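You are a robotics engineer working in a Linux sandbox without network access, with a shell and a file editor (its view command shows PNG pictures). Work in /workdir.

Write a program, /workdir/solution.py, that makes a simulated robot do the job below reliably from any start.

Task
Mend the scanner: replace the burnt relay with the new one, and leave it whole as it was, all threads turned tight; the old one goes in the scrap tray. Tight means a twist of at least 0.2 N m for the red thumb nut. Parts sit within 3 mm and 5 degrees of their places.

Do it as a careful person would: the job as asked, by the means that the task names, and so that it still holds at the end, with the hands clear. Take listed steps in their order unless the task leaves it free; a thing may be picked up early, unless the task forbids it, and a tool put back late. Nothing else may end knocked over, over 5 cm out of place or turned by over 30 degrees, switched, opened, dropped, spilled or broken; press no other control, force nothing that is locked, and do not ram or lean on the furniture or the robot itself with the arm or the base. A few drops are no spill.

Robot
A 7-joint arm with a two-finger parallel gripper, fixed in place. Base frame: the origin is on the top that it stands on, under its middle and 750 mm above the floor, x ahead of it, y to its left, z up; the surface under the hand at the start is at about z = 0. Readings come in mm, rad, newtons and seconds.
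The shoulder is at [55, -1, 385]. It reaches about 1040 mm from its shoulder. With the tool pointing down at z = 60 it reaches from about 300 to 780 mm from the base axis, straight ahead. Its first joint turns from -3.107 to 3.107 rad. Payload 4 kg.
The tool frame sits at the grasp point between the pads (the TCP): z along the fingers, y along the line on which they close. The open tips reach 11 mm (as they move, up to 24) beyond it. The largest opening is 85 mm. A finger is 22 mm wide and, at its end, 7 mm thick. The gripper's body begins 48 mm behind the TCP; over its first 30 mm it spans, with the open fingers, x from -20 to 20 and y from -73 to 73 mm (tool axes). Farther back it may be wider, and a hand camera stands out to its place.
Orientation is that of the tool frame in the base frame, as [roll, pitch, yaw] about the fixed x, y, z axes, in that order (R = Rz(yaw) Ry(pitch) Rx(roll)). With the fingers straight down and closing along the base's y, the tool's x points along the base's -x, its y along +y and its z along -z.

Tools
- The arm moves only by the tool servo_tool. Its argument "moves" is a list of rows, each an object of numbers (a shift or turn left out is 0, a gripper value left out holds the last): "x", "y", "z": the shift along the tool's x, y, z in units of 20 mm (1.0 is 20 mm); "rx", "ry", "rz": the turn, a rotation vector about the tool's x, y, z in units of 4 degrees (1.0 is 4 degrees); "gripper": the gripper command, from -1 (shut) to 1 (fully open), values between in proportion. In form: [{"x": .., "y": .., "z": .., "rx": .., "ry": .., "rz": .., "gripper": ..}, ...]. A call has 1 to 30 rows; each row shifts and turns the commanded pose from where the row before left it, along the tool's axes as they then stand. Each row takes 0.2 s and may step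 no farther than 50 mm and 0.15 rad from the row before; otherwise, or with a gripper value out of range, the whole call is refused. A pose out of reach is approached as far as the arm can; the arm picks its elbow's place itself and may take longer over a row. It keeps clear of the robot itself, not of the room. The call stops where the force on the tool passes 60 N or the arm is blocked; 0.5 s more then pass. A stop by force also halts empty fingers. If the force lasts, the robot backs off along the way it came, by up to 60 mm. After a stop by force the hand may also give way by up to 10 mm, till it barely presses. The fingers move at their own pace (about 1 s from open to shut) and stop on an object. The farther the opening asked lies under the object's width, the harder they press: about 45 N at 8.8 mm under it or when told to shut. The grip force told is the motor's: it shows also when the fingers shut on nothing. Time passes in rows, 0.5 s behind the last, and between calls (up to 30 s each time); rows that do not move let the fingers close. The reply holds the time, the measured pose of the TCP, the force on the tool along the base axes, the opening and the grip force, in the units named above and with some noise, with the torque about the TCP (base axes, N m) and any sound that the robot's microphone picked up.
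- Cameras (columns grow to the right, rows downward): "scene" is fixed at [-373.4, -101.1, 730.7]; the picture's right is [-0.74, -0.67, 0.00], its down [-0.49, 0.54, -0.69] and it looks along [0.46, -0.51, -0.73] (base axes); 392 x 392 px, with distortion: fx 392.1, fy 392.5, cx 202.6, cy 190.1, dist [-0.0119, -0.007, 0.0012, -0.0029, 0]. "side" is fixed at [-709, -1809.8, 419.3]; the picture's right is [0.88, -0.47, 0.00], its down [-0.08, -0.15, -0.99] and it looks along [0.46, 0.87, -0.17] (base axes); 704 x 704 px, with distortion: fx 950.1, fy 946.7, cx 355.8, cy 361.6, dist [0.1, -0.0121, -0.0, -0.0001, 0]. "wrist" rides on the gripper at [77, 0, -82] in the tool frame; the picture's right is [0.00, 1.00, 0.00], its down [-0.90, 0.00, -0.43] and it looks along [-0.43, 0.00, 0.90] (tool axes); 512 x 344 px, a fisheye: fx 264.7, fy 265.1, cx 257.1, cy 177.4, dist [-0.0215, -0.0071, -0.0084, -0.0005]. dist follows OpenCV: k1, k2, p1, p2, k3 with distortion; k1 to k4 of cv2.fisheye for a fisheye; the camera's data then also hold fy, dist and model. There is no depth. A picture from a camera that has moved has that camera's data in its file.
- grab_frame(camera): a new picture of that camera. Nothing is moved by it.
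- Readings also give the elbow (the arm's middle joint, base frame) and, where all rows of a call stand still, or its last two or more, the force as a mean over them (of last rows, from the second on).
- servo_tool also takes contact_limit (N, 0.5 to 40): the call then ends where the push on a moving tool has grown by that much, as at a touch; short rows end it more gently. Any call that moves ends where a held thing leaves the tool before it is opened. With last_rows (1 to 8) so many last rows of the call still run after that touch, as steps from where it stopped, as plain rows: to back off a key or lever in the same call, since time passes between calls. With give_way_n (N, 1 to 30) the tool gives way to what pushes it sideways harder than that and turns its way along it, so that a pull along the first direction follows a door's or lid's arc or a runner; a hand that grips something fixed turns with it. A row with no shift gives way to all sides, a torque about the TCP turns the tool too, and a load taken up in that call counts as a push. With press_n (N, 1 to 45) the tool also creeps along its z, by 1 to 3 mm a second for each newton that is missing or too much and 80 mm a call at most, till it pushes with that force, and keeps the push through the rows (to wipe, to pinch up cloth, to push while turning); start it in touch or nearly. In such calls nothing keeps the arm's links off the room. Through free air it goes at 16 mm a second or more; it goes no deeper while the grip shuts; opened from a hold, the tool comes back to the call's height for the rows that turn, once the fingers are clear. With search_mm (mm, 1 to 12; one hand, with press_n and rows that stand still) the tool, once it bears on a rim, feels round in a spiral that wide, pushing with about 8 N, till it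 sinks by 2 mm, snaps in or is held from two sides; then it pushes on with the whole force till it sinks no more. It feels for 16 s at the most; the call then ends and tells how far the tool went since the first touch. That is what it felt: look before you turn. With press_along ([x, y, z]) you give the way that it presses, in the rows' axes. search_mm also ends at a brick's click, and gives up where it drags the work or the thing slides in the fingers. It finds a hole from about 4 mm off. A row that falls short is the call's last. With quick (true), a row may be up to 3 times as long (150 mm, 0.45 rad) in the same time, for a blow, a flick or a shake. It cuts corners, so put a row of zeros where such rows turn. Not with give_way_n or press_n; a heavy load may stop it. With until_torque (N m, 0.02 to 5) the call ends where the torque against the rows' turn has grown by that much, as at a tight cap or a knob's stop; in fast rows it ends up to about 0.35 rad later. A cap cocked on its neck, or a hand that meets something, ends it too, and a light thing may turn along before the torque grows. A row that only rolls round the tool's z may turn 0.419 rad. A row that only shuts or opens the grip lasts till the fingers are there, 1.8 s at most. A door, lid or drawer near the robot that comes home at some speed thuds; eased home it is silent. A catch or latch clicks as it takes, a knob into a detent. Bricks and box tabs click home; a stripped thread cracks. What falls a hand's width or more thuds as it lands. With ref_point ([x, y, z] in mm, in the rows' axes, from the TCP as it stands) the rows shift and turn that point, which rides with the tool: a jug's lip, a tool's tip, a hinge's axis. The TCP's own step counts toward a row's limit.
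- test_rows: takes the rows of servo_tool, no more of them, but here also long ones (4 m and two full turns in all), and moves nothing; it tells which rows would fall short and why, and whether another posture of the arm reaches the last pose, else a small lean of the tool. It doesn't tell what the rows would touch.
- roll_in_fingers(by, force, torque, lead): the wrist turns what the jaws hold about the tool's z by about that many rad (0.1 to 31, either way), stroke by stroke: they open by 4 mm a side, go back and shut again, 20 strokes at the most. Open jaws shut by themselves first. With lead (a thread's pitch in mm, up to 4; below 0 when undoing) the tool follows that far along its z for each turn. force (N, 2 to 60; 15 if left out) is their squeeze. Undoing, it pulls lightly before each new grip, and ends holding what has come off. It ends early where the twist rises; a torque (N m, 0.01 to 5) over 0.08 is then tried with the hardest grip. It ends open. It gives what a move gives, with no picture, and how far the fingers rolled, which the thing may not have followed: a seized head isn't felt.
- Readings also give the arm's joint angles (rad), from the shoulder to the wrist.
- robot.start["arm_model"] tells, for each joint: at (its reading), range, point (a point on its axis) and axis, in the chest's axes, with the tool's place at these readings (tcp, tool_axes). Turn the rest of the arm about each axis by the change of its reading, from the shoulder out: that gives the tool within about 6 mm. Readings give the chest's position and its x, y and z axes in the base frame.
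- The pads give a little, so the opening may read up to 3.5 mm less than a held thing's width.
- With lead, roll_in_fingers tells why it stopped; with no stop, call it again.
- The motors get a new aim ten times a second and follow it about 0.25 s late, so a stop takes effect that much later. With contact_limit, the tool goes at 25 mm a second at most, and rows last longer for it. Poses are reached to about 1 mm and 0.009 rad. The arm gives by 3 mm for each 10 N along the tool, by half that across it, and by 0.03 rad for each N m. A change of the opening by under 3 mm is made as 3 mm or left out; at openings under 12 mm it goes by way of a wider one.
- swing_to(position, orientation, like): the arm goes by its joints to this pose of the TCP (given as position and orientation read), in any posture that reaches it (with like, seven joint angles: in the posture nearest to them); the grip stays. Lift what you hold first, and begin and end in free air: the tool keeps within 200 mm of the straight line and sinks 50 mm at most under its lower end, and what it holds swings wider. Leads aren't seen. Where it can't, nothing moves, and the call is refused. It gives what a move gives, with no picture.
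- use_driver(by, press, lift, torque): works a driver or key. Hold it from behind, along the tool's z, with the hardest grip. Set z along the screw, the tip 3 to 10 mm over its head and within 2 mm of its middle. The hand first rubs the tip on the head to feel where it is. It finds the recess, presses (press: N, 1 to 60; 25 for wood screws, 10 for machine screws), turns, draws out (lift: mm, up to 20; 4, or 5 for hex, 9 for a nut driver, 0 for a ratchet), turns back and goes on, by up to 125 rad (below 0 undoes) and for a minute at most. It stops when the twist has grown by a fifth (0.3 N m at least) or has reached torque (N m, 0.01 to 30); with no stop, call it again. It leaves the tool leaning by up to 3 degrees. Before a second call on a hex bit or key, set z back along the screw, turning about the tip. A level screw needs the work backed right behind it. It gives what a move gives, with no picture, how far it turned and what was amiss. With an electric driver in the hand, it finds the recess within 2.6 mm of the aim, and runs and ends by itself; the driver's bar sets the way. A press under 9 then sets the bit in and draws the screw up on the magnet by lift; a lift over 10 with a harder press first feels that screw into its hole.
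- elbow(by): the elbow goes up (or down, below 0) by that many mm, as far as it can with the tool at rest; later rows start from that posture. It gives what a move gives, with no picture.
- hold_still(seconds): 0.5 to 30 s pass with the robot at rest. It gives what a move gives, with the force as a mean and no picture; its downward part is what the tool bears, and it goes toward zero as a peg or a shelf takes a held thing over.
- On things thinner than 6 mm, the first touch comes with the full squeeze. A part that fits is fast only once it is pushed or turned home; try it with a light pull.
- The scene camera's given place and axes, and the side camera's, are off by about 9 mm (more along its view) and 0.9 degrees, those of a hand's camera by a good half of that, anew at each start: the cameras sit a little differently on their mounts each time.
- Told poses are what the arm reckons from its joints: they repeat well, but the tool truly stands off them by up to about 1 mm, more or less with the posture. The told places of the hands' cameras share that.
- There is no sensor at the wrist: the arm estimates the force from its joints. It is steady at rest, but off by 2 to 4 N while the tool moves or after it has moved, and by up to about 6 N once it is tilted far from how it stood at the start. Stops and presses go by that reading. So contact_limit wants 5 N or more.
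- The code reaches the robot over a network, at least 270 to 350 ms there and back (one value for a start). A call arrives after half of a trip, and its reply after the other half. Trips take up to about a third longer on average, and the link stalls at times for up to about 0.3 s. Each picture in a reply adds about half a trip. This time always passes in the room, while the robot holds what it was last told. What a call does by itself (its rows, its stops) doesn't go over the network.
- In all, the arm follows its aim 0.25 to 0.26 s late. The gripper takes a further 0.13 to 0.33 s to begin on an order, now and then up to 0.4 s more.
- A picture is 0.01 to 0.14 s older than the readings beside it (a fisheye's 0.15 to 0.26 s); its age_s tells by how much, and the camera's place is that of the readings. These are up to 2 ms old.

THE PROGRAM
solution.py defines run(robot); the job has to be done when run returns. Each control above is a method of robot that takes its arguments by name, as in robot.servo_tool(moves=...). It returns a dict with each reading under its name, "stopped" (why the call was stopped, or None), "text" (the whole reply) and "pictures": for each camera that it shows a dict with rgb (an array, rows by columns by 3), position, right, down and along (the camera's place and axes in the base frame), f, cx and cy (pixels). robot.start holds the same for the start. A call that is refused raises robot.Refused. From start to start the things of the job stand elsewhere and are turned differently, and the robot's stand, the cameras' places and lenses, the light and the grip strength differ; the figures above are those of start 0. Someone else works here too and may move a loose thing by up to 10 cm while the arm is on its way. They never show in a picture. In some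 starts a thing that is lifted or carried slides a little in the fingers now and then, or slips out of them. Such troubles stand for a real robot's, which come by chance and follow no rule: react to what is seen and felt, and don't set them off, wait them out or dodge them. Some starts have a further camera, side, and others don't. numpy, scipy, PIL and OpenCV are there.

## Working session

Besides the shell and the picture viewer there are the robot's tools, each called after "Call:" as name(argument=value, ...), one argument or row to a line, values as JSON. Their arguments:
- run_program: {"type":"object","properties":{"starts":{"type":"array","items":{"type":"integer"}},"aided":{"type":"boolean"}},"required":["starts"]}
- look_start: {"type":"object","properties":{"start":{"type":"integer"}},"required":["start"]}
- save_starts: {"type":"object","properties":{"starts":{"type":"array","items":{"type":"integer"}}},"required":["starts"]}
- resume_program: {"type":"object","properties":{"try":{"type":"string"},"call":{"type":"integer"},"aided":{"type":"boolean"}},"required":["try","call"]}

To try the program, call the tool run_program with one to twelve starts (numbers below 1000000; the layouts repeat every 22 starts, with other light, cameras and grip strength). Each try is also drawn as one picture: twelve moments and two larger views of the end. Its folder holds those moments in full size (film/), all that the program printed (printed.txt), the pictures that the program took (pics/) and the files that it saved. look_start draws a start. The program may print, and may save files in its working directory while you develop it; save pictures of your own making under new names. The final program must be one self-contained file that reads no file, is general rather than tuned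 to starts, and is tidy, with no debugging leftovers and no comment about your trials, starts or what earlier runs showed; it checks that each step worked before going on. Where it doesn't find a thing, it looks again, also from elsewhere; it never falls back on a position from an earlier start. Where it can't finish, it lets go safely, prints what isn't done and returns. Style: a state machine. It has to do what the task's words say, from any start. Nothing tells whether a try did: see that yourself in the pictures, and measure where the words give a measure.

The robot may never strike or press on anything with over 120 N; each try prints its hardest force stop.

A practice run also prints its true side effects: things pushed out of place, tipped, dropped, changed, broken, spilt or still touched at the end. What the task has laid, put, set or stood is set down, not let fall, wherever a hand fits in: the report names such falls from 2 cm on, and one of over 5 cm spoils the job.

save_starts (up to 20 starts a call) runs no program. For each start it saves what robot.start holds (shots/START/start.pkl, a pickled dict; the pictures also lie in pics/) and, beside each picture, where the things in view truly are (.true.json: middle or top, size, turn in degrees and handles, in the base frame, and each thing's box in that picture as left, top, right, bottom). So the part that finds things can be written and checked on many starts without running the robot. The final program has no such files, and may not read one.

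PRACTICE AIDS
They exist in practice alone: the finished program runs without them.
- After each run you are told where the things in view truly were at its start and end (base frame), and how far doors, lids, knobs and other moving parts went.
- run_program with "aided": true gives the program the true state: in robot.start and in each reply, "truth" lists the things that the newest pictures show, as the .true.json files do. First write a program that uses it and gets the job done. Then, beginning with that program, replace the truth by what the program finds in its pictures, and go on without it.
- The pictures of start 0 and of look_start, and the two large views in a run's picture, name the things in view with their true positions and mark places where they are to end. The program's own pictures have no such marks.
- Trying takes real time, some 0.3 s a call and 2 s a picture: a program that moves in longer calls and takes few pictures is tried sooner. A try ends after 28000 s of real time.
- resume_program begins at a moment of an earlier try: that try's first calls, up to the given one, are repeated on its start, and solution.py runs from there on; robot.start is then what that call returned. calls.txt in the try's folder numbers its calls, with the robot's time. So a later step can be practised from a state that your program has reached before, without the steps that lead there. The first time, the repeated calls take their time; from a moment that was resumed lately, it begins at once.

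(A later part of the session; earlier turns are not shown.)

```bash
cd /workdir && cat src/60_arm.py
```

```text
# ---------------------------------------------------------------- moving

SHOULDER = ARM_AXIS + 385 * UP
UPPER_ARM, FOREARM, WRIST = 421.0, 314.0, 310.0
NEAREST_WRIST = 243.0
ELBOW_ROOM = 30.0
TWIST_LIMIT = 160.0
SLACK = 14.0    # how much wider than a part the fingers open for it


class Trouble(Exception):
    """A step did not work."""


def polar(tool):
    """A tool pose as azimuth, radius, height, the wrist's twist, and its swing about x and y."""
    axis = np.cross(-UP, tool[:3, 2])
    size = np.linalg.norm(axis)
    swing = axis / max(size, 1e-9) * np.arctan2(size, -tool[2, 2])
    around, heading = azimuth(tool[:3, 3]), bearing(turn(-swing) @ tool[:3, 0])
    return np.array([around, radius(tool[:3, 3]), tool[2, 3], wrap(heading - around), swing[0], swing[1]])


def from_polar(around, out, height, twisted, swing_x=0.0, swing_y=0.0):
    return pose(ARM_AXIS + unit(around) * out + UP * height, turn([swing_x, swing_y, 0]) @ down(around + twisted))


def twist(tool):
    return polar(tool)[3]


def lean(tool):
    return angle_between(tool[:3, 2], -UP)


def way_out(tool):
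    """The steepest way up that runs along the pads."""
    way = UP - tool[2, 1] * tool[:3, 1]
    return way / np.linalg.norm(way)


def backed(tool, distance):
    return shifted(tool, way_out(tool) * distance)


def strain(tool):
    """How far a pose lies beyond the arm's reach or the wrist's bend; below 0 it can be taken."""
    wrist = apply(tool, -UP * WRIST) - SHOULDER
    span = np.linalg.norm(wrist)
    cosine = (FOREARM ** 2 + span ** 2 - UPPER_ARM ** 2) / (2 * FOREARM * span)
    pitch = np.arcsin(wrist[2] / span) - np.arccos(np.clip(cosine, -1, 1))
    bend = angle_between(unit(bearing(wrist)) * np.cos(pitch) + UP * np.sin(pitch), tool[:3, 2])
    return max(244 - span, span - 716, bend - 112)


def off_the_base(tool, pivot):
    """The pose, leant about a point so far beyond the TCP if the elbow could not bend that close in."""
    short = max(0.0, NEAREST_WRIST - radius(tool[:3, 3]))
    point = pose(apply(tool, UP * pivot))
    return point @ pose(axes=turn(unit(azimuth(tool[:3, 3]) + 90) * short / WRIST)) @ inverse(point) @ tool


def difference(start, end):
    """The shift and the turn vector from one pose to another, in the axes of the first."""
    step = inverse(start) @ end
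    return step[:3, 3], turn_vector(step[:3, :3])


def rows_along(path):
    steps = (difference(start, end) for start, end in zip(path, path[1:]))
    return [dict(zip(('x', 'y', 'z', 'rx', 'ry', 'rz'), map(float, [*shift / 20, *np.degrees(vector) / 4])))
            for shift, vector in steps]


def grip_row(opening):
    return {'gripper': float(np.clip(opening / 42.5 - 1, -1, 1))}


def line(start, end, step):
    shift, vector = difference(start, end)
    count = int(max(np.linalg.norm(shift) / step, np.linalg.norm(vector) / 0.1)) + 1
    return [start @ pose(shift * share, turn(vector * share)) for share in np.linspace(0, 1, count + 1)]


def sweep(corners, pace=1.0):
    """Poses through corners given in polar terms, slowing down at each."""
    path = [from_polar(*corners[0])]
    for start, end in zip(corners, corners[1:]):
        change = np.abs(end - start)
        length = np.linalg.norm([np.radians(change[0]) * max(start[1], end[1]), change[1], change[2]])
        angle = np.radians(abs(end[0] + end[3] - start[0] - start[3])) + np.linalg.norm(change[4:])
        strides = max(length / 42, angle / 0.14) / pace
        if strides > 0.01:
            count = int(strides + 2.9)
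            paces = np.minimum(np.minimum(np.arange(count), np.arange(count)[::-1]) * 0.35 + 0.35, 1)
            path += [from_polar(*(start + (end - start) * share)) for share in np.cumsum(paces) / paces.sum()]
    return path


@functools.cache
def hand_balls(opening):
    """Balls (x, y, z, radius) that fill the hand, in the tool frame."""
    half, tip = opening / 2, finger_reach(opening)
    balls = [(0, 0, -72, 24), (0, 0, -105, 42), (0, 0, -145, 42), (0, 0, -190, 46), (0, 0, -245, 48),
             (0, 0, -WRIST, 60), (85, 0, -103, 22), (60, 0, -120, 20), (-40, 0, -112, 25)]
    for side in (-1, 1):
        balls += [(x, side * (half + 3.5), tip - back, 3.5) for x in (-8, 0, 8) for back in (3, 13, 23, 33)]
        balls += [(0, side * (43 + half / 4), z, 20) for z in (-68, -90)]
        balls += [(0, side * (half + 15), tip - 49, 15), (68, side * 25, -160, 25)]
    return np.array(balls, float)


class Room:
    """What the hand has to keep clear of."""

    def __init__(self, things):
        solids = solids_of(things).solids
        self.normals = np.vstack([normals for normals, _ in solids])
        self.offsets = np.concatenate([offsets for _, offsets in solids])
        self.firsts = np.cumsum([0] + [len(offsets) for _, offsets in solids[:-1]])

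    def gaps(self, tool, balls):
        """Each ball's distance to the nearest thing, and to the bench."""
        points = apply(tool, balls[:, :3])
        distances = np.maximum.reduceat(points @ self.normals.T - self.offsets, self.firsts, axis=1).min(1)
        return distances - balls[:, 3], points[:, 2] - balls[:, 3]

    def clearance(self, path, balls):
        return min(np.min(self.gaps(tool, balls)) for tool in path)

    def fits(self, tool, opening, margin=8.0):
        """Whether the hand has room to come down to a pose; the fingers may pass closer than the rest."""
        balls = hand_balls(opening)
        finger = balls[:, 3] < 5
        for rise in (0, 15, 30, 60, 100, 160):
            to_things, to_bench = self.gaps(shifted(backed(tool, min(rise, 50)), max(rise - 50, 0) * UP), balls)
            if (to_things < np.where(finger, margin / 4, margin)).any() or (to_bench[~finger] < margin).any():
                return False
        return True

    def admits(self, tool, opening, margin=8.0):
        """Whether the arm reaches a pose and the hand fits in there."""
        reached = abs(twist(tool)) <= TWIST_LIMIT and max(strain(tool), strain(shifted(tool, 70 * UP))) <= 0
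        return reached and self.fits(tool, opening, margin)


class Linkage:
    """The arm's joints; left to itself, the arm turns them as little as it can."""

    def __init__(self, start):
        model, chest = start['arm_model'], pose(start['chest position'], np.transpose(start['chest axes']))
        self.angles, self.limits = np.array(model['at']), np.transpose(model['range'])
        self.points, self.axes = apply(chest, model['point']), model['axis'] @ chest[:3, :3].T
        self.tool = chest @ pose(model['tcp'], np.transpose(model['tool_axes']))

    def posture(self, joints):
        """The tool's pose, and a point and the axis of each joint."""
        link, points, axes = np.eye(4), [], []
        for point, axis, turned in zip(self.points, self.axes, turn(self.axes * (joints - self.angles)[:, None])):
            points.append(apply(link, point))
            axes.append(link[:3, :3] @ axis)
            link = link @ pose(point - turned @ point, turned)
        return link @ self.tool, np.array(points), np.array(axes)

    def forearms(self, joints, path):
        """Balls that fill the elbow and the forearm, at each pose of a path."""
        for target in path:
            for _ in range(2):
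                tool, points, axes = self.posture(joints)
                slopes = np.vstack([np.cross(axes, tool[:3, 3] - points).T / 1000, axes.T])
                miss = np.append((target - tool)[:3, 3] / 1000, turn_vector(target[:3, :3] @ tool[:3, :3].T))
                wanted = joints + np.linalg.lstsq(slopes, miss, rcond=0.003)[0]
                free = np.clip(wanted, *self.limits) == wanted
                joints = joints + np.linalg.lstsq(slopes * free, miss, rcond=0.003)[0]
            yield np.column_stack([[points[3], points[3:5].mean(0)], [95, 85]])


class Arm:
    """The robot's controls; every move is reckoned from the measured pose."""

    def __init__(self, robot):
        self.robot, self.linkage = robot, Linkage(robot.start)
        self.mount, self.backdrop = np.zeros(6), None
        self.load, self.pinch = None, 0.0
        self._note(robot.start)

    def _note(self, reply):
        self.reply, self.opening, self.joints = reply, reply['opening'], np.array(reply['joint angles'])
        self.tool = pose(reply['position'], Rotation.from_euler('xyz', reply['orientation']).as_matrix())
        if self.load:
            self.load.place = self.tool @ self.load.in_hand
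            if self.opening < self.pinch - 5 or 'left the tool' in (reply['stopped'] or ''):
                part, self.load = self.load, None
                part.where = LOST
                raise Trouble(f'the {part.name} slipped out of the fingers')

    @property
    def height(self):
        return self.tool[2, 3]

    @property
    def wound_up(self):
        """Whether the wrist is bent over backward."""
        return self.joints[5] < 0

    def view(self, picture):
        return View(picture, self.tool, self.opening, self.mount)

    def look(self):
        return self.view(self.robot.grab_frame(camera='wrist')['pictures']['wrist'])

    def run(self, rows, **options):
        """Run rows; tells whether something stopped them."""
        for first in range(0, len(rows), 30):
            self._note(self.robot.servo_tool(moves=rows[first:first + 30], **options))
            if self.reply['stopped']:
                return True
        return False

    def raise_elbow(self, tolerance=0.45):
        if abs(self.joints[2]) > tolerance:
            self._note(self.robot.elbow(by=300))

    def elbow_gaps(self, path):
        """The room between the elbow and the backdrop at each pose of a path."""
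        if self.backdrop is None:
            return [np.inf] * len(path)
        return [self.backdrop.gaps(np.eye(4), balls)[0].min() for balls in self.linkage.forearms(self.joints, path)]

    @property
    def cramped(self):
        return self.elbow_gaps([self.tool])[0] < ELBOW_ROOM + 8

    def glide(self, path):
        """Go along a path, raising the elbow where it needs that; tells whether something stopped the arm."""
        for _ in range(6):
            gaps = self.elbow_gaps(path)
            count = next((count for count, gap in enumerate(gaps) if gap < min(ELBOW_ROOM, gaps[0] - 4)), len(path))
            stopped = self.run(rows_along(path[:count]))
            if stopped or count == len(path):
                return stopped
            self.raise_elbow(0)
            path = [self.tool] + path[count:]
        raise Trouble('no room for the elbow')

    def follow(self, path):
        if self.glide(path):
            raise Trouble(f"the arm was stopped: {self.reply['stopped']}")

    def can_follow(self, path):
        rows = rows_along(path[:-1:len(path) // 29 + 1] + path[-1:])
        try:
            return 'fall short' not in self.robot.test_rows(moves=rows)['text']
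        except self.robot.Refused:
            return False

    def balls(self):
        balls = hand_balls(self.opening)
        if self.load:
            points = apply(self.load.in_hand, self.load.shape.balls[:, :3])
            balls = np.vstack([balls, np.pad(points, ((0, 0), (0, 1)))])
        return balls

    def route(self, start, end, room, balls):
        """The lowest clear way up, round and down to a pose, else a sloping one, else None."""
        first, last = polar(start), polar(end)
        if start is self.tool and abs(first[3]) > 150:
            first[3] -= 360 * round((first[3] - np.degrees(self.joints[6])) / 360)
        if apart(start, end) < 6 and np.linalg.norm(difference(start, end)[1]) < 0.06:
            return sweep([first, last])
        needed = min(12.0, room.clearance([shifted(end, UP * 60)], balls) - 1)
        bearable = max(0.0, strain(start) + 3)
        low, high = sorted((first[2], last[2]))
        for height in [*high + np.array([0, 15, 30, 50, 75, 100, 130, 170, 220, 280]), *np.arange(high - 30, low, -30)]:
            over = [np.array([*corner[:2], max(height, corner[2]), *corner[3:]]) for corner in (first, last)]
            midway = (over[0] + over[1]) / 2 * [1, 0, 1, 0, 0, 0] + [0, 450, 0, 0, 0, 0]
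            for corners in (over, [over[0], midway, over[1]]):
                across = sweep(corners, 0.33)
                if max(map(strain, across)) < bearable and room.clearance(across, balls) >= needed:
                    return sweep([first, *corners, last])
        return None

    def travel(self, target, room):
        path = self.route(self.tool, target, room, self.balls())
        if path is None:
            raise Trouble('no clear way')
        self.follow(path)
        if np.linalg.norm(difference(self.tool, target)[0]) > 12:
            raise Trouble('the arm fell short of its aim')
        self.raise_elbow()

    def swing(self, target):
        """Go by the joints to a pose, with the elbow up and the wrist bent the usual way."""
        angles = Rotation.from_matrix(target[:3, :3]).as_euler('xyz')
        posture = [float(np.radians(azimuth(target[:3, 3]))), 0.5, 0.0, 1.6, 0.0, 1.1, 0.0]
        self._note(self.robot.swing_to(position=target[:3, 3].tolist(), orientation=angles.tolist(), like=posture))

    def steer(self, target, within=0.35):
        """Close the last gap to a pose in free air."""
        for _ in range(4):
            shift, vector = difference(self.tool, target)
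            if np.linalg.norm(shift[:2]) < within and abs(shift[2]) < 1 and np.linalg.norm(vector) < within / 70:
                break
            self.follow(line(self.tool, target, 10))

    def feel(self, target, limit=6.0, step=5.0):
        """Go straight to a pose until something is touched; tells whether it was."""
        return self.run(rows_along(line(self.tool, target, step)), contact_limit=limit)

    def lower(self, target, limit=6.0, beyond=0.0, step=5.0):
        """Go down to a pose, or a little beyond to find what bears there; gives the height left over."""
        for _ in range(4):
            before = self.height
            touched = self.feel(shifted(target, -UP * beyond), limit, step)
            if not touched or self.height < target[2, 3] + 1.5 or self.height > before - 1.5:
                break
        return self.height - target[2, 3]

    def draw_up(self, height, limit, step=5.0):
        """Lift straight to a height unless something holds back; tells whether it got there."""
        for _ in range(4):
            before = self.height
            if not self.feel(at_height(self.tool, height), limit, step):
                return True
            if self.height < before + 1.5:
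                break
        return False

    def wiggle_in(self, force, reach):
        self.run([{}] * 3, press_n=force, search_mm=reach)

    def press(self, force):
        """Push along the tool; tells whether something snapped in."""
        self.run([{}] * 8, press_n=force)
        return 'snap' in self.reply['text']

    def open(self, opening):
        self.load = None
        if abs(self.opening - opening) > 3:
            self.run([grip_row(opening)])

    def take(self, part, width):
        """Shut the fingers on a part and make sure that they hold something of its width."""
        self.run([grip_row(0)])
        if not -4.5 < self.opening - width < 3:
            found = self.opening
            self.open(width + SLACK)
            raise Trouble(f'the fingers shut to {found:.0f} mm on the {part.name}')
        part.where, part.in_hand = HELD, inverse(self.tool) @ part.place
        self.load, self.pinch = part, self.opening

    def roll(self, degrees, rise=0.0):
        """Rows that turn the tool about its axis, anticlockwise from above, while it rises."""
        count = int(abs(degrees) / 23.9) + 1
        return [{'rz': float(-degrees / count / 4), 'z': float(-rise / count / 20)}] * count

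    def twist_tight(self, torque):
        """Turn what is between the fingers clockwise; tells whether its twist rose to the torque."""
        self._note(self.robot.roll_in_fingers(by=2.0, force=20, torque=torque, lead=1.0))
        return 'rose to the torque' in self.reply['text']
```

```bash
cd /workdir && sed -n 290,442p src/80_job.py
```

```text
        arm, room = self.arm, self.room()
        path = room.admits(tool, opening) and arm.route(arm.tool, backed(tool, 50), room, arm.balls())
        return path + [tool] if path else None

    def plan_move(self, part, grasps):
        """The best grasp and release on a part's way to upright that the arm can follow."""
        arm, room, reserved = self.arm, self.room(part), self.spots_for(self.to_come_off(), part)
        options = moves(self.bench, part, grasps, self.things(part), reserved, self.laid_askew)
        for grasp, goal in itertools.islice(options, 200):
            take, put = part.place @ grasp.tool, goal @ grasp.tool
            there = [arm.tool] if arm.load else self.way_to(take, grasp.opening)
            onward = arm.route(shifted(take, UP * 45), shifted(put, UP * 45), room, hand_balls(grasp.opening))
            if onward and arm.can_follow(there + onward + [put]):
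                return grasp, goal
        raise Trouble(f'no way to set the {part.name} upright')

    def set_down(self, place, borne=True):
        """Carry the held part to a pose and lower it; tells whether it got there and, if it should be, is borne."""
        arm = self.arm
        self.travel(shifted(self.tool_for(place), UP * 45))
        for _ in range(2):
            doubt = 4 if arm.load is not self.burnt and self.measure_in_hand() else 9
            if -doubt - 3 < arm.lower(self.tool_for(place), 5, beyond=(doubt + 5) * borne) < doubt:
                return True
        return False

    def let_go(self, where):
        arm, part = self.arm, self.arm.load
        opening = arm.pinch + SLACK + 1
        dip = -lowest_tip(arm.tool, opening)
        if dip > 1:
            arm.follow(line(arm.tool, shifted(arm.tool, UP * dip), 10))
        arm.open(opening)
        part.where = where

    def leave_on_bench(self, place):
        arm, part = self.arm, self.arm.load
        laid = Thing(part.name, part.shape, place)
        if not self.set_down(place, laid.bottom < 1):
            self.bench.rule_out(laid)
            raise Trouble(f'the {part.name} is not borne at the height of the bench')
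        self.let_go(LOOSE)
        part.place = pose((*part.place[:2, 3], place[2, 3]), place[:3, :3])
        arm.follow(line(arm.tool, backed(arm.tool, 45), 20))

    def stroke_range(self, nut):
        """The wrist's twists between which the hand and the arm are clear over a nut."""
        room = self.room(self.scanner, *self.fitted())
        runs = itertools.groupby(range(-130, 131, 10),
                                 lambda twisted: room.admits(self.over_nut(nut, twisted, 0), nut.width + SLACK, 10))
        twists = max((list(run) for clear, run in runs if clear), key=len, default=[])
        spare = sum(self.troubles[state, nut] for state in ('unscrew', 'screw_down'))
        twists = twists[spare:len(twists) - spare]
        while len(twists) > 3:
            low, high = twists[0], twists[-1]
            stroke = [self.over_nut(nut, twisted, 0) for twisted in twists[len(twists) // 2::-1] + twists]
            approach = sweep([polar(self.arm.tool), polar(stroke[0])])
            gaps = self.arm.elbow_gaps(approach + stroke)[len(approach):]
            if min(gaps) > ELBOW_ROOM and self.arm.can_follow(approach + stroke):
                return low, high
            twists = twists[1:-1]
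        raise Trouble(f'no room to turn the {nut.name}')

    def over_nut(self, nut, twisted, rise):
        seat = (self.scanner.place @ nut.seat)[:3, 3]
        return off_the_base(from_polar(azimuth(seat), radius(seat), seat[2] + nut.height + rise, twisted), 15)

    def stroke(self, nut, degrees, rise, **options):
        """Pinch a nut and turn it; tells whether the turn was stopped."""
        stopped = self.arm.run([grip_row(nut.width - 10)] + self.arm.roll(degrees, rise), **options)
        if abs(self.arm.opening - nut.width) > 4:
            raise Trouble(f'the fingers missed the {nut.name}')
        return stopped

    def turn_back(self, nut, twisted, rise):
        """Let go of a nut and bring the open fingers to the start of the next stroke."""
        arm = self.arm
        if arm.cramped:
            arm.open(nut.width + SLACK)
            arm.raise_elbow()
        arm.run([grip_row(nut.width + SLACK)] + arm.roll(twisted - twist(arm.tool)))
        if arm.cramped:
            arm.raise_elbow()
        arm.steer(self.over_nut(nut, twisted, rise), 0.7)

    # States

    def find_scanner(self):
        """Find the scanner, first in the fixed cameras, and learn on it how the hand's camera sits."""
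        arm, shape, attempt = self.arm, self.scanner_shape(True), self.troubles['find_scanner', None]
        cameras = sorted(self.robot.start['pictures'], key=lambda camera: camera != 'scene')
        camera = cameras[attempt % len(cameras)]
        picture = self.robot.grab_frame(camera=camera)['pictures'][camera]
        hint, quality = locate([arm.view(picture) if camera == 'wrist' else View(picture)], shape, UPRIGHT,
                               ARM_AXIS, 600, lambda place: 200 < radius(place[:3, 3]) < 750)
        if quality < 0.3:
            raise Trouble(f'the {camera} camera does not show the scanner')
        self.high_views = self.overview(azimuth(hint[:3, 3]), attempt)
        levels = [flat(0, 0, 0, z) for z in (-14, 0, 14)]
        place, quality = locate(self.high_views[1:], shape, levels, hint[:3, 3], 150, rise=10, hunch=hint)
        if quality < 0.35:
            raise Trouble('the hand camera does not show the scanner')
        # The scanner stands on the bench, so its seeming height is an error of the camera's place.
        mount = np.append(-place[2, 3] * self.high_views[1].told[2, :3], np.zeros(3))
        place = at_height(place, 0)
        self.put_scanner(place)
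        self.low_views = [self.look_from(place[:3, 3], 180, twisted) for twisted in (-135, -45, 45, 135)]
        views = self.low_views + self.high_views
        # The edges of the board and of the base run side by side, so a single fit could take one for the other.
        starts = (place @ flat(x, y) for x, y in itertools.product((0, -8, 8), repeat=2))
        mount, place, _ = max((fit_mount(views, shape, start, mount) for start in starts), key=lambda found: found[2])
        mount, place, quality = fit_mount(views, shape, place, mount)
        if quality < SURE + 0.1:
            raise Trouble('the views of the scanner disagree')
        arm.mount = mount
        self.put_scanner(place)
        return self.survey

    def survey(self):
        """Find the other things and map the free bench."""
        around, attempt = azimuth(self.scanner.middle), self.troubles['survey', None]
        views = self.overview(around, attempt) if attempt else self.high_views
        middle = ARM_AXIS + unit(around) * 500
        if not self.spot(self.leaflet, views, self.scanner.middle, 450):
            raise Trouble('the leaflet is not to be seen')
        self.wall.place = self.leaflet.place
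        self.arm.backdrop = Room([self.leaflet, self.wall])
        for thing in (self.tray, self.holder, self.new):
            self.spot(thing, views, middle, 400)
        edge = front_edge(views, self.leaflet.place, self.things(self.stand, self.wall))
        self.bench = Bench(views + self.low_views, self.leaflet.place, edge, self.things())
        return self.choose

    def choose(self):
        """Pick the next step from where the parts are."""
        if self.bench is None:
            return self.find_scanner if self.scanner.place is None or not self.arm.mount.any() else self.survey
        if self.arm.load:
            self.part = self.arm.load
            if self.part is self.burnt:
                return self.scrap
            return self.lay_down if self.part.askew else self.park if self.opening_up() else self.mount
        if self.arm.wound_up:
            return self.unwind
        for self.part in sorted(self.parts, key=lambda part: part.where != LOST):
            if self.part.where == LOST:
                return self.search
            if self.part.where == LOOSE and self.part.askew:
                return self.set_right
        if self.opening_up():
            for self.part in self.nuts + self.plates:
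                if self.part.where == FITTED:
                    return self.unscrew if self.part in self.nuts else self.lift_off
```

```bash
cd /workdir && cat src/10_head.py src/40_view.py src/50_find.py
```

```text
"""Replace the burnt relay of the scanner and close the scanner again.

Lengths are in mm, forces in N, headings and leans in degrees.  A pose is a
4 x 4 matrix in the base frame unless its name says otherwise.
"""
import collections
import copy
import functools
import itertools

import cv2
import numpy as np
from scipy.spatial.transform import Rotation


# ---------------------------------------------------------------- geometry

ALONG, ACROSS, UP = np.eye(3)
ARM_AXIS = np.array([60.0, 0.0, 0.0])


def pose(position=(0, 0, 0), axes=np.eye(3)):
    matrix = np.eye(4)
    matrix[:3, :3], matrix[:3, 3] = axes, position
    return matrix


def turn(vector):
    return Rotation.from_rotvec(vector).as_matrix()


def turn_vector(axes):
    return Rotation.from_matrix(axes).as_rotvec()


def flat(x, y, heading=0.0, z=0.0):
    """An upright pose."""
    return pose((x, y, z), turn(UP * np.radians(heading)))


def down(heading, lean=0.0):
    """Tool axes with the camera side toward heading; a lean swings the fingers that way too."""
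    return turn(UP * np.radians(heading)) @ np.diag([1.0, -1.0, -1.0]) @ turn([0, np.radians(lean), 0])


def shifted(matrix, shift):
    return pose(matrix[:3, 3] + shift, matrix[:3, :3])


def at_height(matrix, z):
    return shifted(matrix, UP * (z - matrix[2, 3]))


def apply(matrix, points):
    return np.asarray(points, float) @ matrix[:3, :3].T + matrix[:3, 3]


def inverse(matrix):
    return pose(-matrix[:3, 3] @ matrix[:3, :3], matrix[:3, :3].T)


def unit(heading):
    return np.array([np.cos(np.radians(heading)), np.sin(np.radians(heading)), 0.0])


def bearing(vector):
    return np.degrees(np.arctan2(vector[1], vector[0]))


def wrap(angle, period=360.0):
    return (angle + period / 2) % period - period / 2


def azimuth(point):
    return bearing(point[:2] - ARM_AXIS[:2])


def radius(point):
    return np.hypot(point[..., 0] - ARM_AXIS[0], point[..., 1] - ARM_AXIS[1])


def apart(a, b):
    """Level distance between two poses."""
    return np.linalg.norm(a[:2, 3] - b[:2, 3])


def facing_like(place, before):
    """Of a pose and its half turn, the one that is turned less from an earlier pose."""
    return place @ flat(0, 0, 180) if before is not None and place[:3, 0] @ before[:3, 0] < 0 else place


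def angle_between(a, b):
    return np.degrees(np.arccos(np.clip(a @ b, -1, 1)))


def finger_reach(opening):
    """How far the finger tips stand beyond the TCP."""
    return np.sqrt(57.15 ** 2 - (opening / 2 - 5.3) ** 2) - 33.15


# ---------------------------------------------------------------- pictures

class View:
    """One picture with its camera; a hand's view also knows where the fingers are in the way."""

    def __init__(self, picture, tool=None, opening=None, mount=np.zeros(6)):
        self.image = cv2.GaussianBlur(np.asarray(picture['rgb'], np.float32), (0, 0), 0.6)
        self.told = pose(picture['position'], np.array([picture[k] for k in ('right', 'down', 'along')]).T)
        self.focal = np.array([picture['f'], picture.get('fy', picture['f'])])
        self.centre = np.array([picture['cx'], picture['cy']])
        self.fisheye = picture.get('model') == 'fisheye'
        self.distortion = np.append(picture.get('dist', []), np.zeros(5))
        self.mount = mount
        self.screen = Shape() if tool is None else Shape().add(hand_shape(opening), tool)

    def behind(self, things):
        """The same view, knowing that these things hide what lies behind them."""
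        view = copy.copy(self)
        view.screen = solids_of(things).add(self.screen)
        return view

    def camera(self, mount=None):
        mount = self.mount if mount is None else mount
        return self.told @ pose(mount[:3], turn(np.radians(mount[3:])))

    @property
    def eye(self):
        return self.camera()[:3, 3]

    def project(self, points, mount=None):
        """Pixels of points; those outside the lens's field go far off the picture."""
        local, k = apply(inverse(self.camera(mount)), points), self.distortion
        off_axis = np.hypot(local[..., 0], local[..., 1]) + 1e-9
        angle = np.arctan2(off_axis, local[..., 2])
        if self.fisheye:
            plane = local[..., :2] * (angle * np.polyval([*k[3::-1], 1], angle ** 2) / off_axis)[..., None]
        else:
            x, y = (local[..., i] / np.maximum(local[..., 2], 1e-3) for i in (0, 1))
            square = x * x + y * y
            gain = np.polyval([k[4], k[1], k[0], 1], square)
            plane = np.stack([x * gain + 2 * k[2] * x * y + k[3] * (square + 2 * x * x),
                              y * gain + 2 * k[3] * x * y + k[2] * (square + 2 * y * y)], -1)
        plane[angle > (0.98 if self.fisheye else 0.85)] = -10
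        return plane * self.focal + self.centre

    def inside(self, pixels, margin=2):
        height, width = self.image.shape[:2]
        return ((pixels >= margin) & (pixels <= [width - 1 - margin, height - 1 - margin])).all(-1)

    def colours(self, pixels):
        pixels = np.asarray(pixels, np.float32)
        return cv2.remap(self.image, pixels[..., 0], pixels[..., 1], cv2.INTER_LINEAR,
                         borderMode=cv2.BORDER_REPLICATE)

    def shows(self, points):
        points = np.asarray(points, float)
        hidden = self.screen.hides(self.eye, points.reshape(-1, 3), 0).reshape(points.shape[:-1])
        return self.inside(self.project(points)) & ~hidden


class Borders:
    """Where a view shows the borders of a shape, looked for within so many pixels of its pose."""

    def __init__(self, view, shape, place, reach):
        rows = shape.outline(apply(inverse(place), view.eye))
        rows = rows[view.shows(apply(place, rows[:, 0] + rows[:, 2]))]
        pixels, ahead, outward = (view.project(apply(place, rows[:, 0] + step))
                                  for step in (0, 0.1 * rows[:, 1], 0.1 * rows[:, 2]))
        good = view.inside(pixels) & view.inside(ahead) & (np.linalg.norm(ahead - pixels, axis=1) > 1e-3)
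        rows, pixels, along, outward = rows[good], pixels[good], (ahead - pixels)[good], (outward - pixels)[good]
        along /= np.linalg.norm(along, axis=1, keepdims=True)
        normals = along[:, ::-1] * [1, -1]
        self.normals = normals * np.sign((normals * outward).sum(1, keepdims=True))
        self.view, self.points = view, rows[:, 0]
        self.offsets, self.strength = np.zeros(len(rows)), np.zeros(len(rows))
        if len(rows):
            self._search(pixels, along, rows[:, 5], reach)
        self.targets = (pixels * self.normals).sum(1) + self.offsets

    def _search(self, pixels, along, tones, reach):
        steps = np.arange(-reach - 1.5, reach + 1.6, 0.5)
        lines = pixels[:, None] + steps[None, :, None] * self.normals[:, None]
        colours = sum(self.view.colours(lines + side * along[:, None]) for side in (-0.8, 0, 0.8)) / 3
        profile = np.einsum('nsc,nc->ns', colours, tones)
        drop, steps = profile[:, :-4] - profile[:, 4:], steps[2:-2]
        before, middle, after = drop[:, :-2], drop[:, 1:-1], drop[:, 2:]
        peaks = np.where((middle >= before) & (middle > after), np.maximum(middle, 0), 0)
        best = (np.sqrt(peaks) * np.exp(-0.5 * (steps[1:-1] / reach) ** 2)).argmax(1)
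        before, middle, after, peak = (a[np.arange(len(best)), best] for a in (before, middle, after, peaks))
        fraction = (before - after) / np.minimum(before - 2 * middle + after, -1e-6)
        self.offsets = steps[1:-1][best] + 0.25 * np.clip(fraction, -1, 1)
        self.strength = np.clip((peak - 4) / 16, 0, 1)

    def misses(self, place, mount=None):
        return (self.view.project(apply(place, self.points), mount) * self.normals).sum(1) - self.targets


def settle(measure, start, play, reaches):
    """Fit parameters to borders; measure(values, reach) gives a miss function and the borders' strength.

    Each parameter is held to its start within its play, and a play of 0 fixes it.  The last
    parameter is the pixels by which blur swells every shape.
    """
    values, play = np.array(start, float), np.array(play, float)
    free = np.flatnonzero(play)
    for reach in reaches:
        miss, strength = measure(values, reach)
        if len(strength) < 6:
            break
        base = miss(values)
        slopes = np.stack([(miss(values + 0.02 * np.eye(len(values))[i]) - base) / 0.02 for i in free], 1)
        step = np.zeros(len(free))
        for scale in np.geomspace(reach, max(0.5, reach / 5), 5):
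            weights = strength / (1 + ((base + slopes @ step) / scale) ** 2) ** 2 / max(0.6, scale) ** 2
            normal = slopes.T @ (slopes * weights[:, None]) + np.diag(play[free] ** -2.0)
            step = -np.linalg.solve(normal, slopes.T @ (weights * base) + (values - start)[free] / play[free] ** 2)
        values[free] += step
    miss, strength = measure(values, 2.0)
    support = strength * np.exp(-0.5 * (miss(values) / 0.9) ** 2)
    return values, support.sum() / max(len(support), 12)


def nudged(place, values, axes=np.eye(3)):
    """A pose shifted (mm) and turned about its origin (degrees) along the given axes."""
    return pose(place[:3, 3] + axes @ values[:3], turn(axes @ np.radians(values[3:6])) @ place[:3, :3])


def fit(views, shape, place, play, axes=np.eye(3), reaches=(6, 4, 3, 2, 2)):
    """The pose that lays a shape's borders on the views, and the share of them that is confirmed."""
    def measure(values, reach):
        found = [Borders(view, shape, nudged(place, values, axes), reach) for view in views]
        return (lambda v: np.concatenate([b.misses(nudged(place, v, axes)) for b in found]) + v[6],
                np.concatenate([b.strength for b in found]))

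    values, quality = settle(measure, np.zeros(7), [*play, 0.15], reaches)
    return nudged(place, values, axes), quality


def fit_mount(views, shape, place, mount):
    """Learn how the hand's camera truly sits, from views of one thing on the bench from several sides."""
    def measure(values, reach):
        for view in views:
            view.mount = values[6:12]
        found = [Borders(view, shape, nudged(place, values), reach) for view in views]
        return (lambda v: np.concatenate([b.misses(nudged(place, v), v[6:12]) for b in found]) + v[12],
                np.concatenate([b.strength for b in found]))

    start = np.concatenate([np.zeros(6), mount, [0]])
    play = [20, 20, 0, 0, 0, 10, 8, 8, 8, 1.5, 1.5, 1.5, 0.3]
    values, quality = settle(measure, start, play, (14, 12, 9, 6, 4, 3, 2, 2))
    return values[6:12], nudged(place, values), quality


# ---------------------------------------------------------------- finding things

def bench_grid(centre, count, cell):
    """Points on the bench, count cells to each side of a centre; the first index runs along x."""
    steps = np.arange(-count, count + 1) * cell
    return np.stack(np.broadcast_arrays(steps[:, None] + centre[0], steps[None] + centre[1], 0.0), -1)


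def border_maps(view, grid, tone, directions):
    """For each direction, how clearly the tone drops that way at each point of a level grid."""
    pixels = view.project(grid)
    level = cv2.GaussianBlur(view.colours(pixels) @ tone.astype(np.float32), (0, 0), 0.8)
    slope_x, slope_y = np.gradient(level)
    size = np.hypot(slope_x, slope_y) + 1e-6
    weight = np.minimum(size / 6, 1) * cv2.erode(view.inside(pixels).astype(np.uint8), np.ones((5, 5)))
    ways = circle(2, sides=directions).astype(np.float32)
    agreement = np.maximum(np.tensordot(ways, -np.array([slope_x, slope_y]) / size, 1), 0)
    return weight * np.square(np.square(agreement))


def border_stacks(views, grid, cell, tone, levels, directions):
    """For each level, counted in cells over the bench, the border maps of it and of every second level above."""
    order = sorted(levels, key=lambda level: (level % 2, level))
    volume = np.empty((len(order), directions, *grid.shape[:2]), np.uint8)
    for index, level in enumerate(order):
        maps = sum(border_maps(view, grid + UP * level * cell, tone, directions) for view in views)
        volume[index] = maps * 255 / len(views)
    return {level: volume[index:] for index, level in enumerate(order)}


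def borders_from_above(shape, count):
    """Some points on the borders that a shape shows from above, their outward bearings and their tones."""
    rows = np.vstack([shape.outline(400 * unit(side) + 1000 * UP) for side in range(45, 360, 90)])
    rows = rows[np.abs(rows[:, 1, 2]) < 0.9]
    rows = rows[np.linspace(0, len(rows) - 1, count).astype(int)]
    normals = np.cross(rows[:, 1], UP)
    return rows[:, 0], bearing(normals.T * np.sign((normals * rows[:, 2]).sum(1))), list(map(tuple, rows[:, 5]))


def guesses(views, shape, rests, centre, span, ceiling=0.0, directions=24):
    """The likeliest poses of a shape within a span of a centre, by a vote of its edges.

    Each rest is tried at every heading, and raised off the bench up to the ceiling.
    """
    size = np.linalg.norm(shape.edges[:, 0] - shape.middle, axis=1).max()
    cell = max(min(size / 12, 4.0), span / 130, 2.5 if ceiling else 1.0)
    borders = [borders_from_above(Shape().add(shape, rest), 60 if ceiling else 90) for rest in rests]
    reach = max(np.linalg.norm(points[:, :2], axis=1).max() for points, _, _ in borders)
    inner, rim, rises = int(span / cell), int(reach / cell) + 1, np.arange(0, int(ceiling / cell) + 1, 2)
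    grid, width = bench_grid(centre, inner + rim, cell), 2 * inner + 1
    levels, found = collections.defaultdict(set), []
    for points, _, tones in borders:
        for z, tone in zip(points[:, 2], tones):
            levels[tone].update(round(z / cell) + rises)
    by_tone = {tone: border_stacks(views, grid, cell, np.array(tone), levels[tone], directions) for tone in levels}
    for rest, (points, outward, tones) in zip(rests, borders):
        stacks = [by_tone[tone][round(z / cell)][:len(rises)] for z, tone in zip(points[:, 2], tones)]
        best, best_heading = np.zeros((2, len(rises), width, width), np.int16)
        for heading in range(0, 360, int(np.degrees(2 * cell / reach)) or 1):
            cells = np.round(apply(flat(0, 0, heading), points)[:, :2] / cell).astype(int) + rim
            ways = np.round((outward + heading) * directions / 360).astype(int) % directions
            score = np.zeros_like(best)
            for maps, way, (i, j) in zip(stacks, ways, cells):
                score += maps[:, way, i:i + width, j:j + width]
            best_heading[score > best] = heading
            best = np.maximum(best, score)
        top = best.max(0)
        peaks = np.argwhere((top == cv2.dilate(top, np.ones((9, 9)))) & (top > 10 * len(points)))
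        for i, j in peaks[np.argsort(-top[tuple(peaks.T)])[:40]]:
            k = best[:, i, j].argmax()
            found.append((top[i, j], flat(*grid[i + rim, j + rim, :2], best_heading[k, i, j], rises[k] * cell) @ rest))
    return [place for _, place in sorted(found, key=lambda guess: -guess[0])]


def quarter_turns(shape, place):
    """A pose turned round the shape's middle, about whichever of its axes stands upright."""
    axis, middle = np.eye(3)[np.abs(place[2, :3]).argmax()], pose(shape.middle)
    return [place @ middle @ pose(axes=turn(axis * quarter * np.pi / 2)) @ inverse(middle) for quarter in range(4)]


def locate(views, shape, rests, centre, span, allowed=lambda place: True, rise=0.0, tilt=0.0, ceiling=0.0,
           hunch=None):
    """The pose of a shape that the views confirm best, and how well they do."""
    def plausible(place):
        return any(view.shows(apply(place, shape.middle)) for view in views) and allowed(place)

    def evidence(found):
        place, quality = found
        return allowed(place) * quality ** 2 * sum(len(Borders(view, shape, place, 2).points) for view in views)

    def best_of(places):
        play, reaches = [10, 10, rise, tilt, tilt, 10], (8, 6, 4, 3, 2, 2)
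        return max((fit(views, shape, place, play, reaches=reaches) for place in places), key=evidence)

    votes = filter(plausible, guesses(views, shape, rests, centre, span, ceiling))
    likeliest = list(itertools.islice(votes, 60 if ceiling else 8)) + ([] if hunch is None else [hunch])
    if not likeliest:
        return None, 0.0
    place, quality = best_of(quarter_turns(shape, best_of(likeliest)[0]))
    return place, quality * allowed(place)


def front_edge(views, leaflet, things):
    """The straight step in brightness where the bench ends, as a pose whose +y side is the top."""
    corners, best = solids_of(things).corners, (0.0, None)
    for angle in np.arange(-8, 8.1, 0.5):
        frame = leaflet @ flat(0, 0, angle)
        across = apply(inverse(frame), corners)[:, 1].min() - np.arange(0.0, 350, 3)
        lines = np.stack(np.broadcast_arrays(np.arange(-250.0, 251, 10)[None], across[:, None], 0.0), -1)
        steps = []
        for view in views:
            inner, outer = (view.project(apply(frame, lines + [0, side, 0])) for side in (4, -4))
            steps.append(np.clip((view.colours(outer) - view.colours(inner)).mean(2) / 16, -1, 1) * view.inside(outer))
        scores = np.abs(np.mean(steps, (0, 2))) * np.linspace(1, 0.6, len(across))
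        if scores.max() > best[0]:
            best = scores.max(), frame @ flat(0, across[scores.argmax()])
    return best[1] if best[0] > 0.25 else leaflet @ flat(0, apply(inverse(leaflet), corners)[:, 1].min())


def stamp(canvas, cells, margin):
    """Fill the hull of some cells, grown by a margin."""
    grown = (cells[:, None] + circle(2 * margin, sides=12)[None]).reshape(-1, 2)
    cv2.fillConvexPoly(canvas, cv2.convexHull(np.round(grown[:, ::-1] * 16).astype(np.int32)), 1, shift=4)
    return canvas


class Bench:
    """A map of the bare top between the leaflet and the front edge."""

    CELL, COUNT = 4.0, 215

    def __init__(self, views, leaflet, edge, things):
        self.grid = bench_grid(ARM_AXIS, self.COUNT, self.CELL)
        self.leaflet, self.edge = leaflet, edge
        strip = self.holds(self.grid)
        points, known = self.grid[strip], solids_of(things)
        bare = np.zeros(len(points), bool)
        for view in views:
            spread = cv2.morphologyEx(view.image, cv2.MORPH_GRADIENT, np.ones((3, 3))).max(2)
            even = spread < 6 + 0.07 * view.image.mean(2)
            near = np.linalg.norm(points - view.eye, axis=1) < 2 * view.eye[2]
            seen = np.flatnonzero(view.shows(points) & near & ~bare)
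            seen = seen[~known.hides(view.eye, points[seen], -4)]
            columns, rows = np.round(view.project(points[seen])).astype(int).T
            bare[seen] = even[rows, columns]
        self.bare = np.zeros(strip.shape, np.uint8)
        self.bare[strip] = bare
        self.bare = cv2.medianBlur(self.bare | self.footprints(things, 24), 3) & strip

    def holds(self, points):
        outward = self.edge[:3, 0] * np.sign(self.edge[:3, 0] @ (self.leaflet[:3, 3] - ARM_AXIS))
        return ((apply(inverse(self.leaflet), points)[..., 1] < 0) & (apply(inverse(self.edge), points)[..., 1] > 0)
                & ((points - ARM_AXIS) @ outward > -20))

    def footprints(self, things, margin):
        covered = np.zeros(self.grid.shape[:2], np.uint8)
        for thing in things:
            cells = (apply(thing.place, thing.shape.corners) - ARM_AXIS)[:, :2] / self.CELL + self.COUNT
            stamp(covered, cells, margin / self.CELL)
        return covered

    def spots(self, outline, things, margin, stride=2):
        """Rows of x, y and heading, in easy reach, where an outline lies on bare top clear of the things."""
        free = self.bare & ~self.footprints(things, 1)
        left, top, width, height = cv2.boundingRect(free)
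        window = np.s_[max(top - 1, 0):top + height + 1, max(left - 1, 0):left + width + 1]
        taken, grid = 1 - free[window].astype(np.float32), self.grid[window][::stride, ::stride]
        handy = (radius(grid) > 270) & (radius(grid) < 685)
        size, found = int((np.linalg.norm(outline, axis=1).max() + margin) / self.CELL) + 2, []
        for heading in bearing(self.edge[:, 0]) + np.arange(0, 180, 15):
            cells = apply(flat(0, 0, heading), np.vstack([outline, -outline]))[:, :2] / self.CELL + size
            kernel = stamp(np.zeros((2 * size + 1,) * 2, np.float32), cells, margin / self.CELL)
            points = grid[(cv2.filter2D(taken, -1, kernel)[::stride, ::stride] < 0.5) & handy]
            found += [points + UP * heading, points + UP * (heading + 180)]
        return np.vstack(found)

    def rule_out(self, thing):
        self.bare &= ~self.footprints([thing], 4)
```

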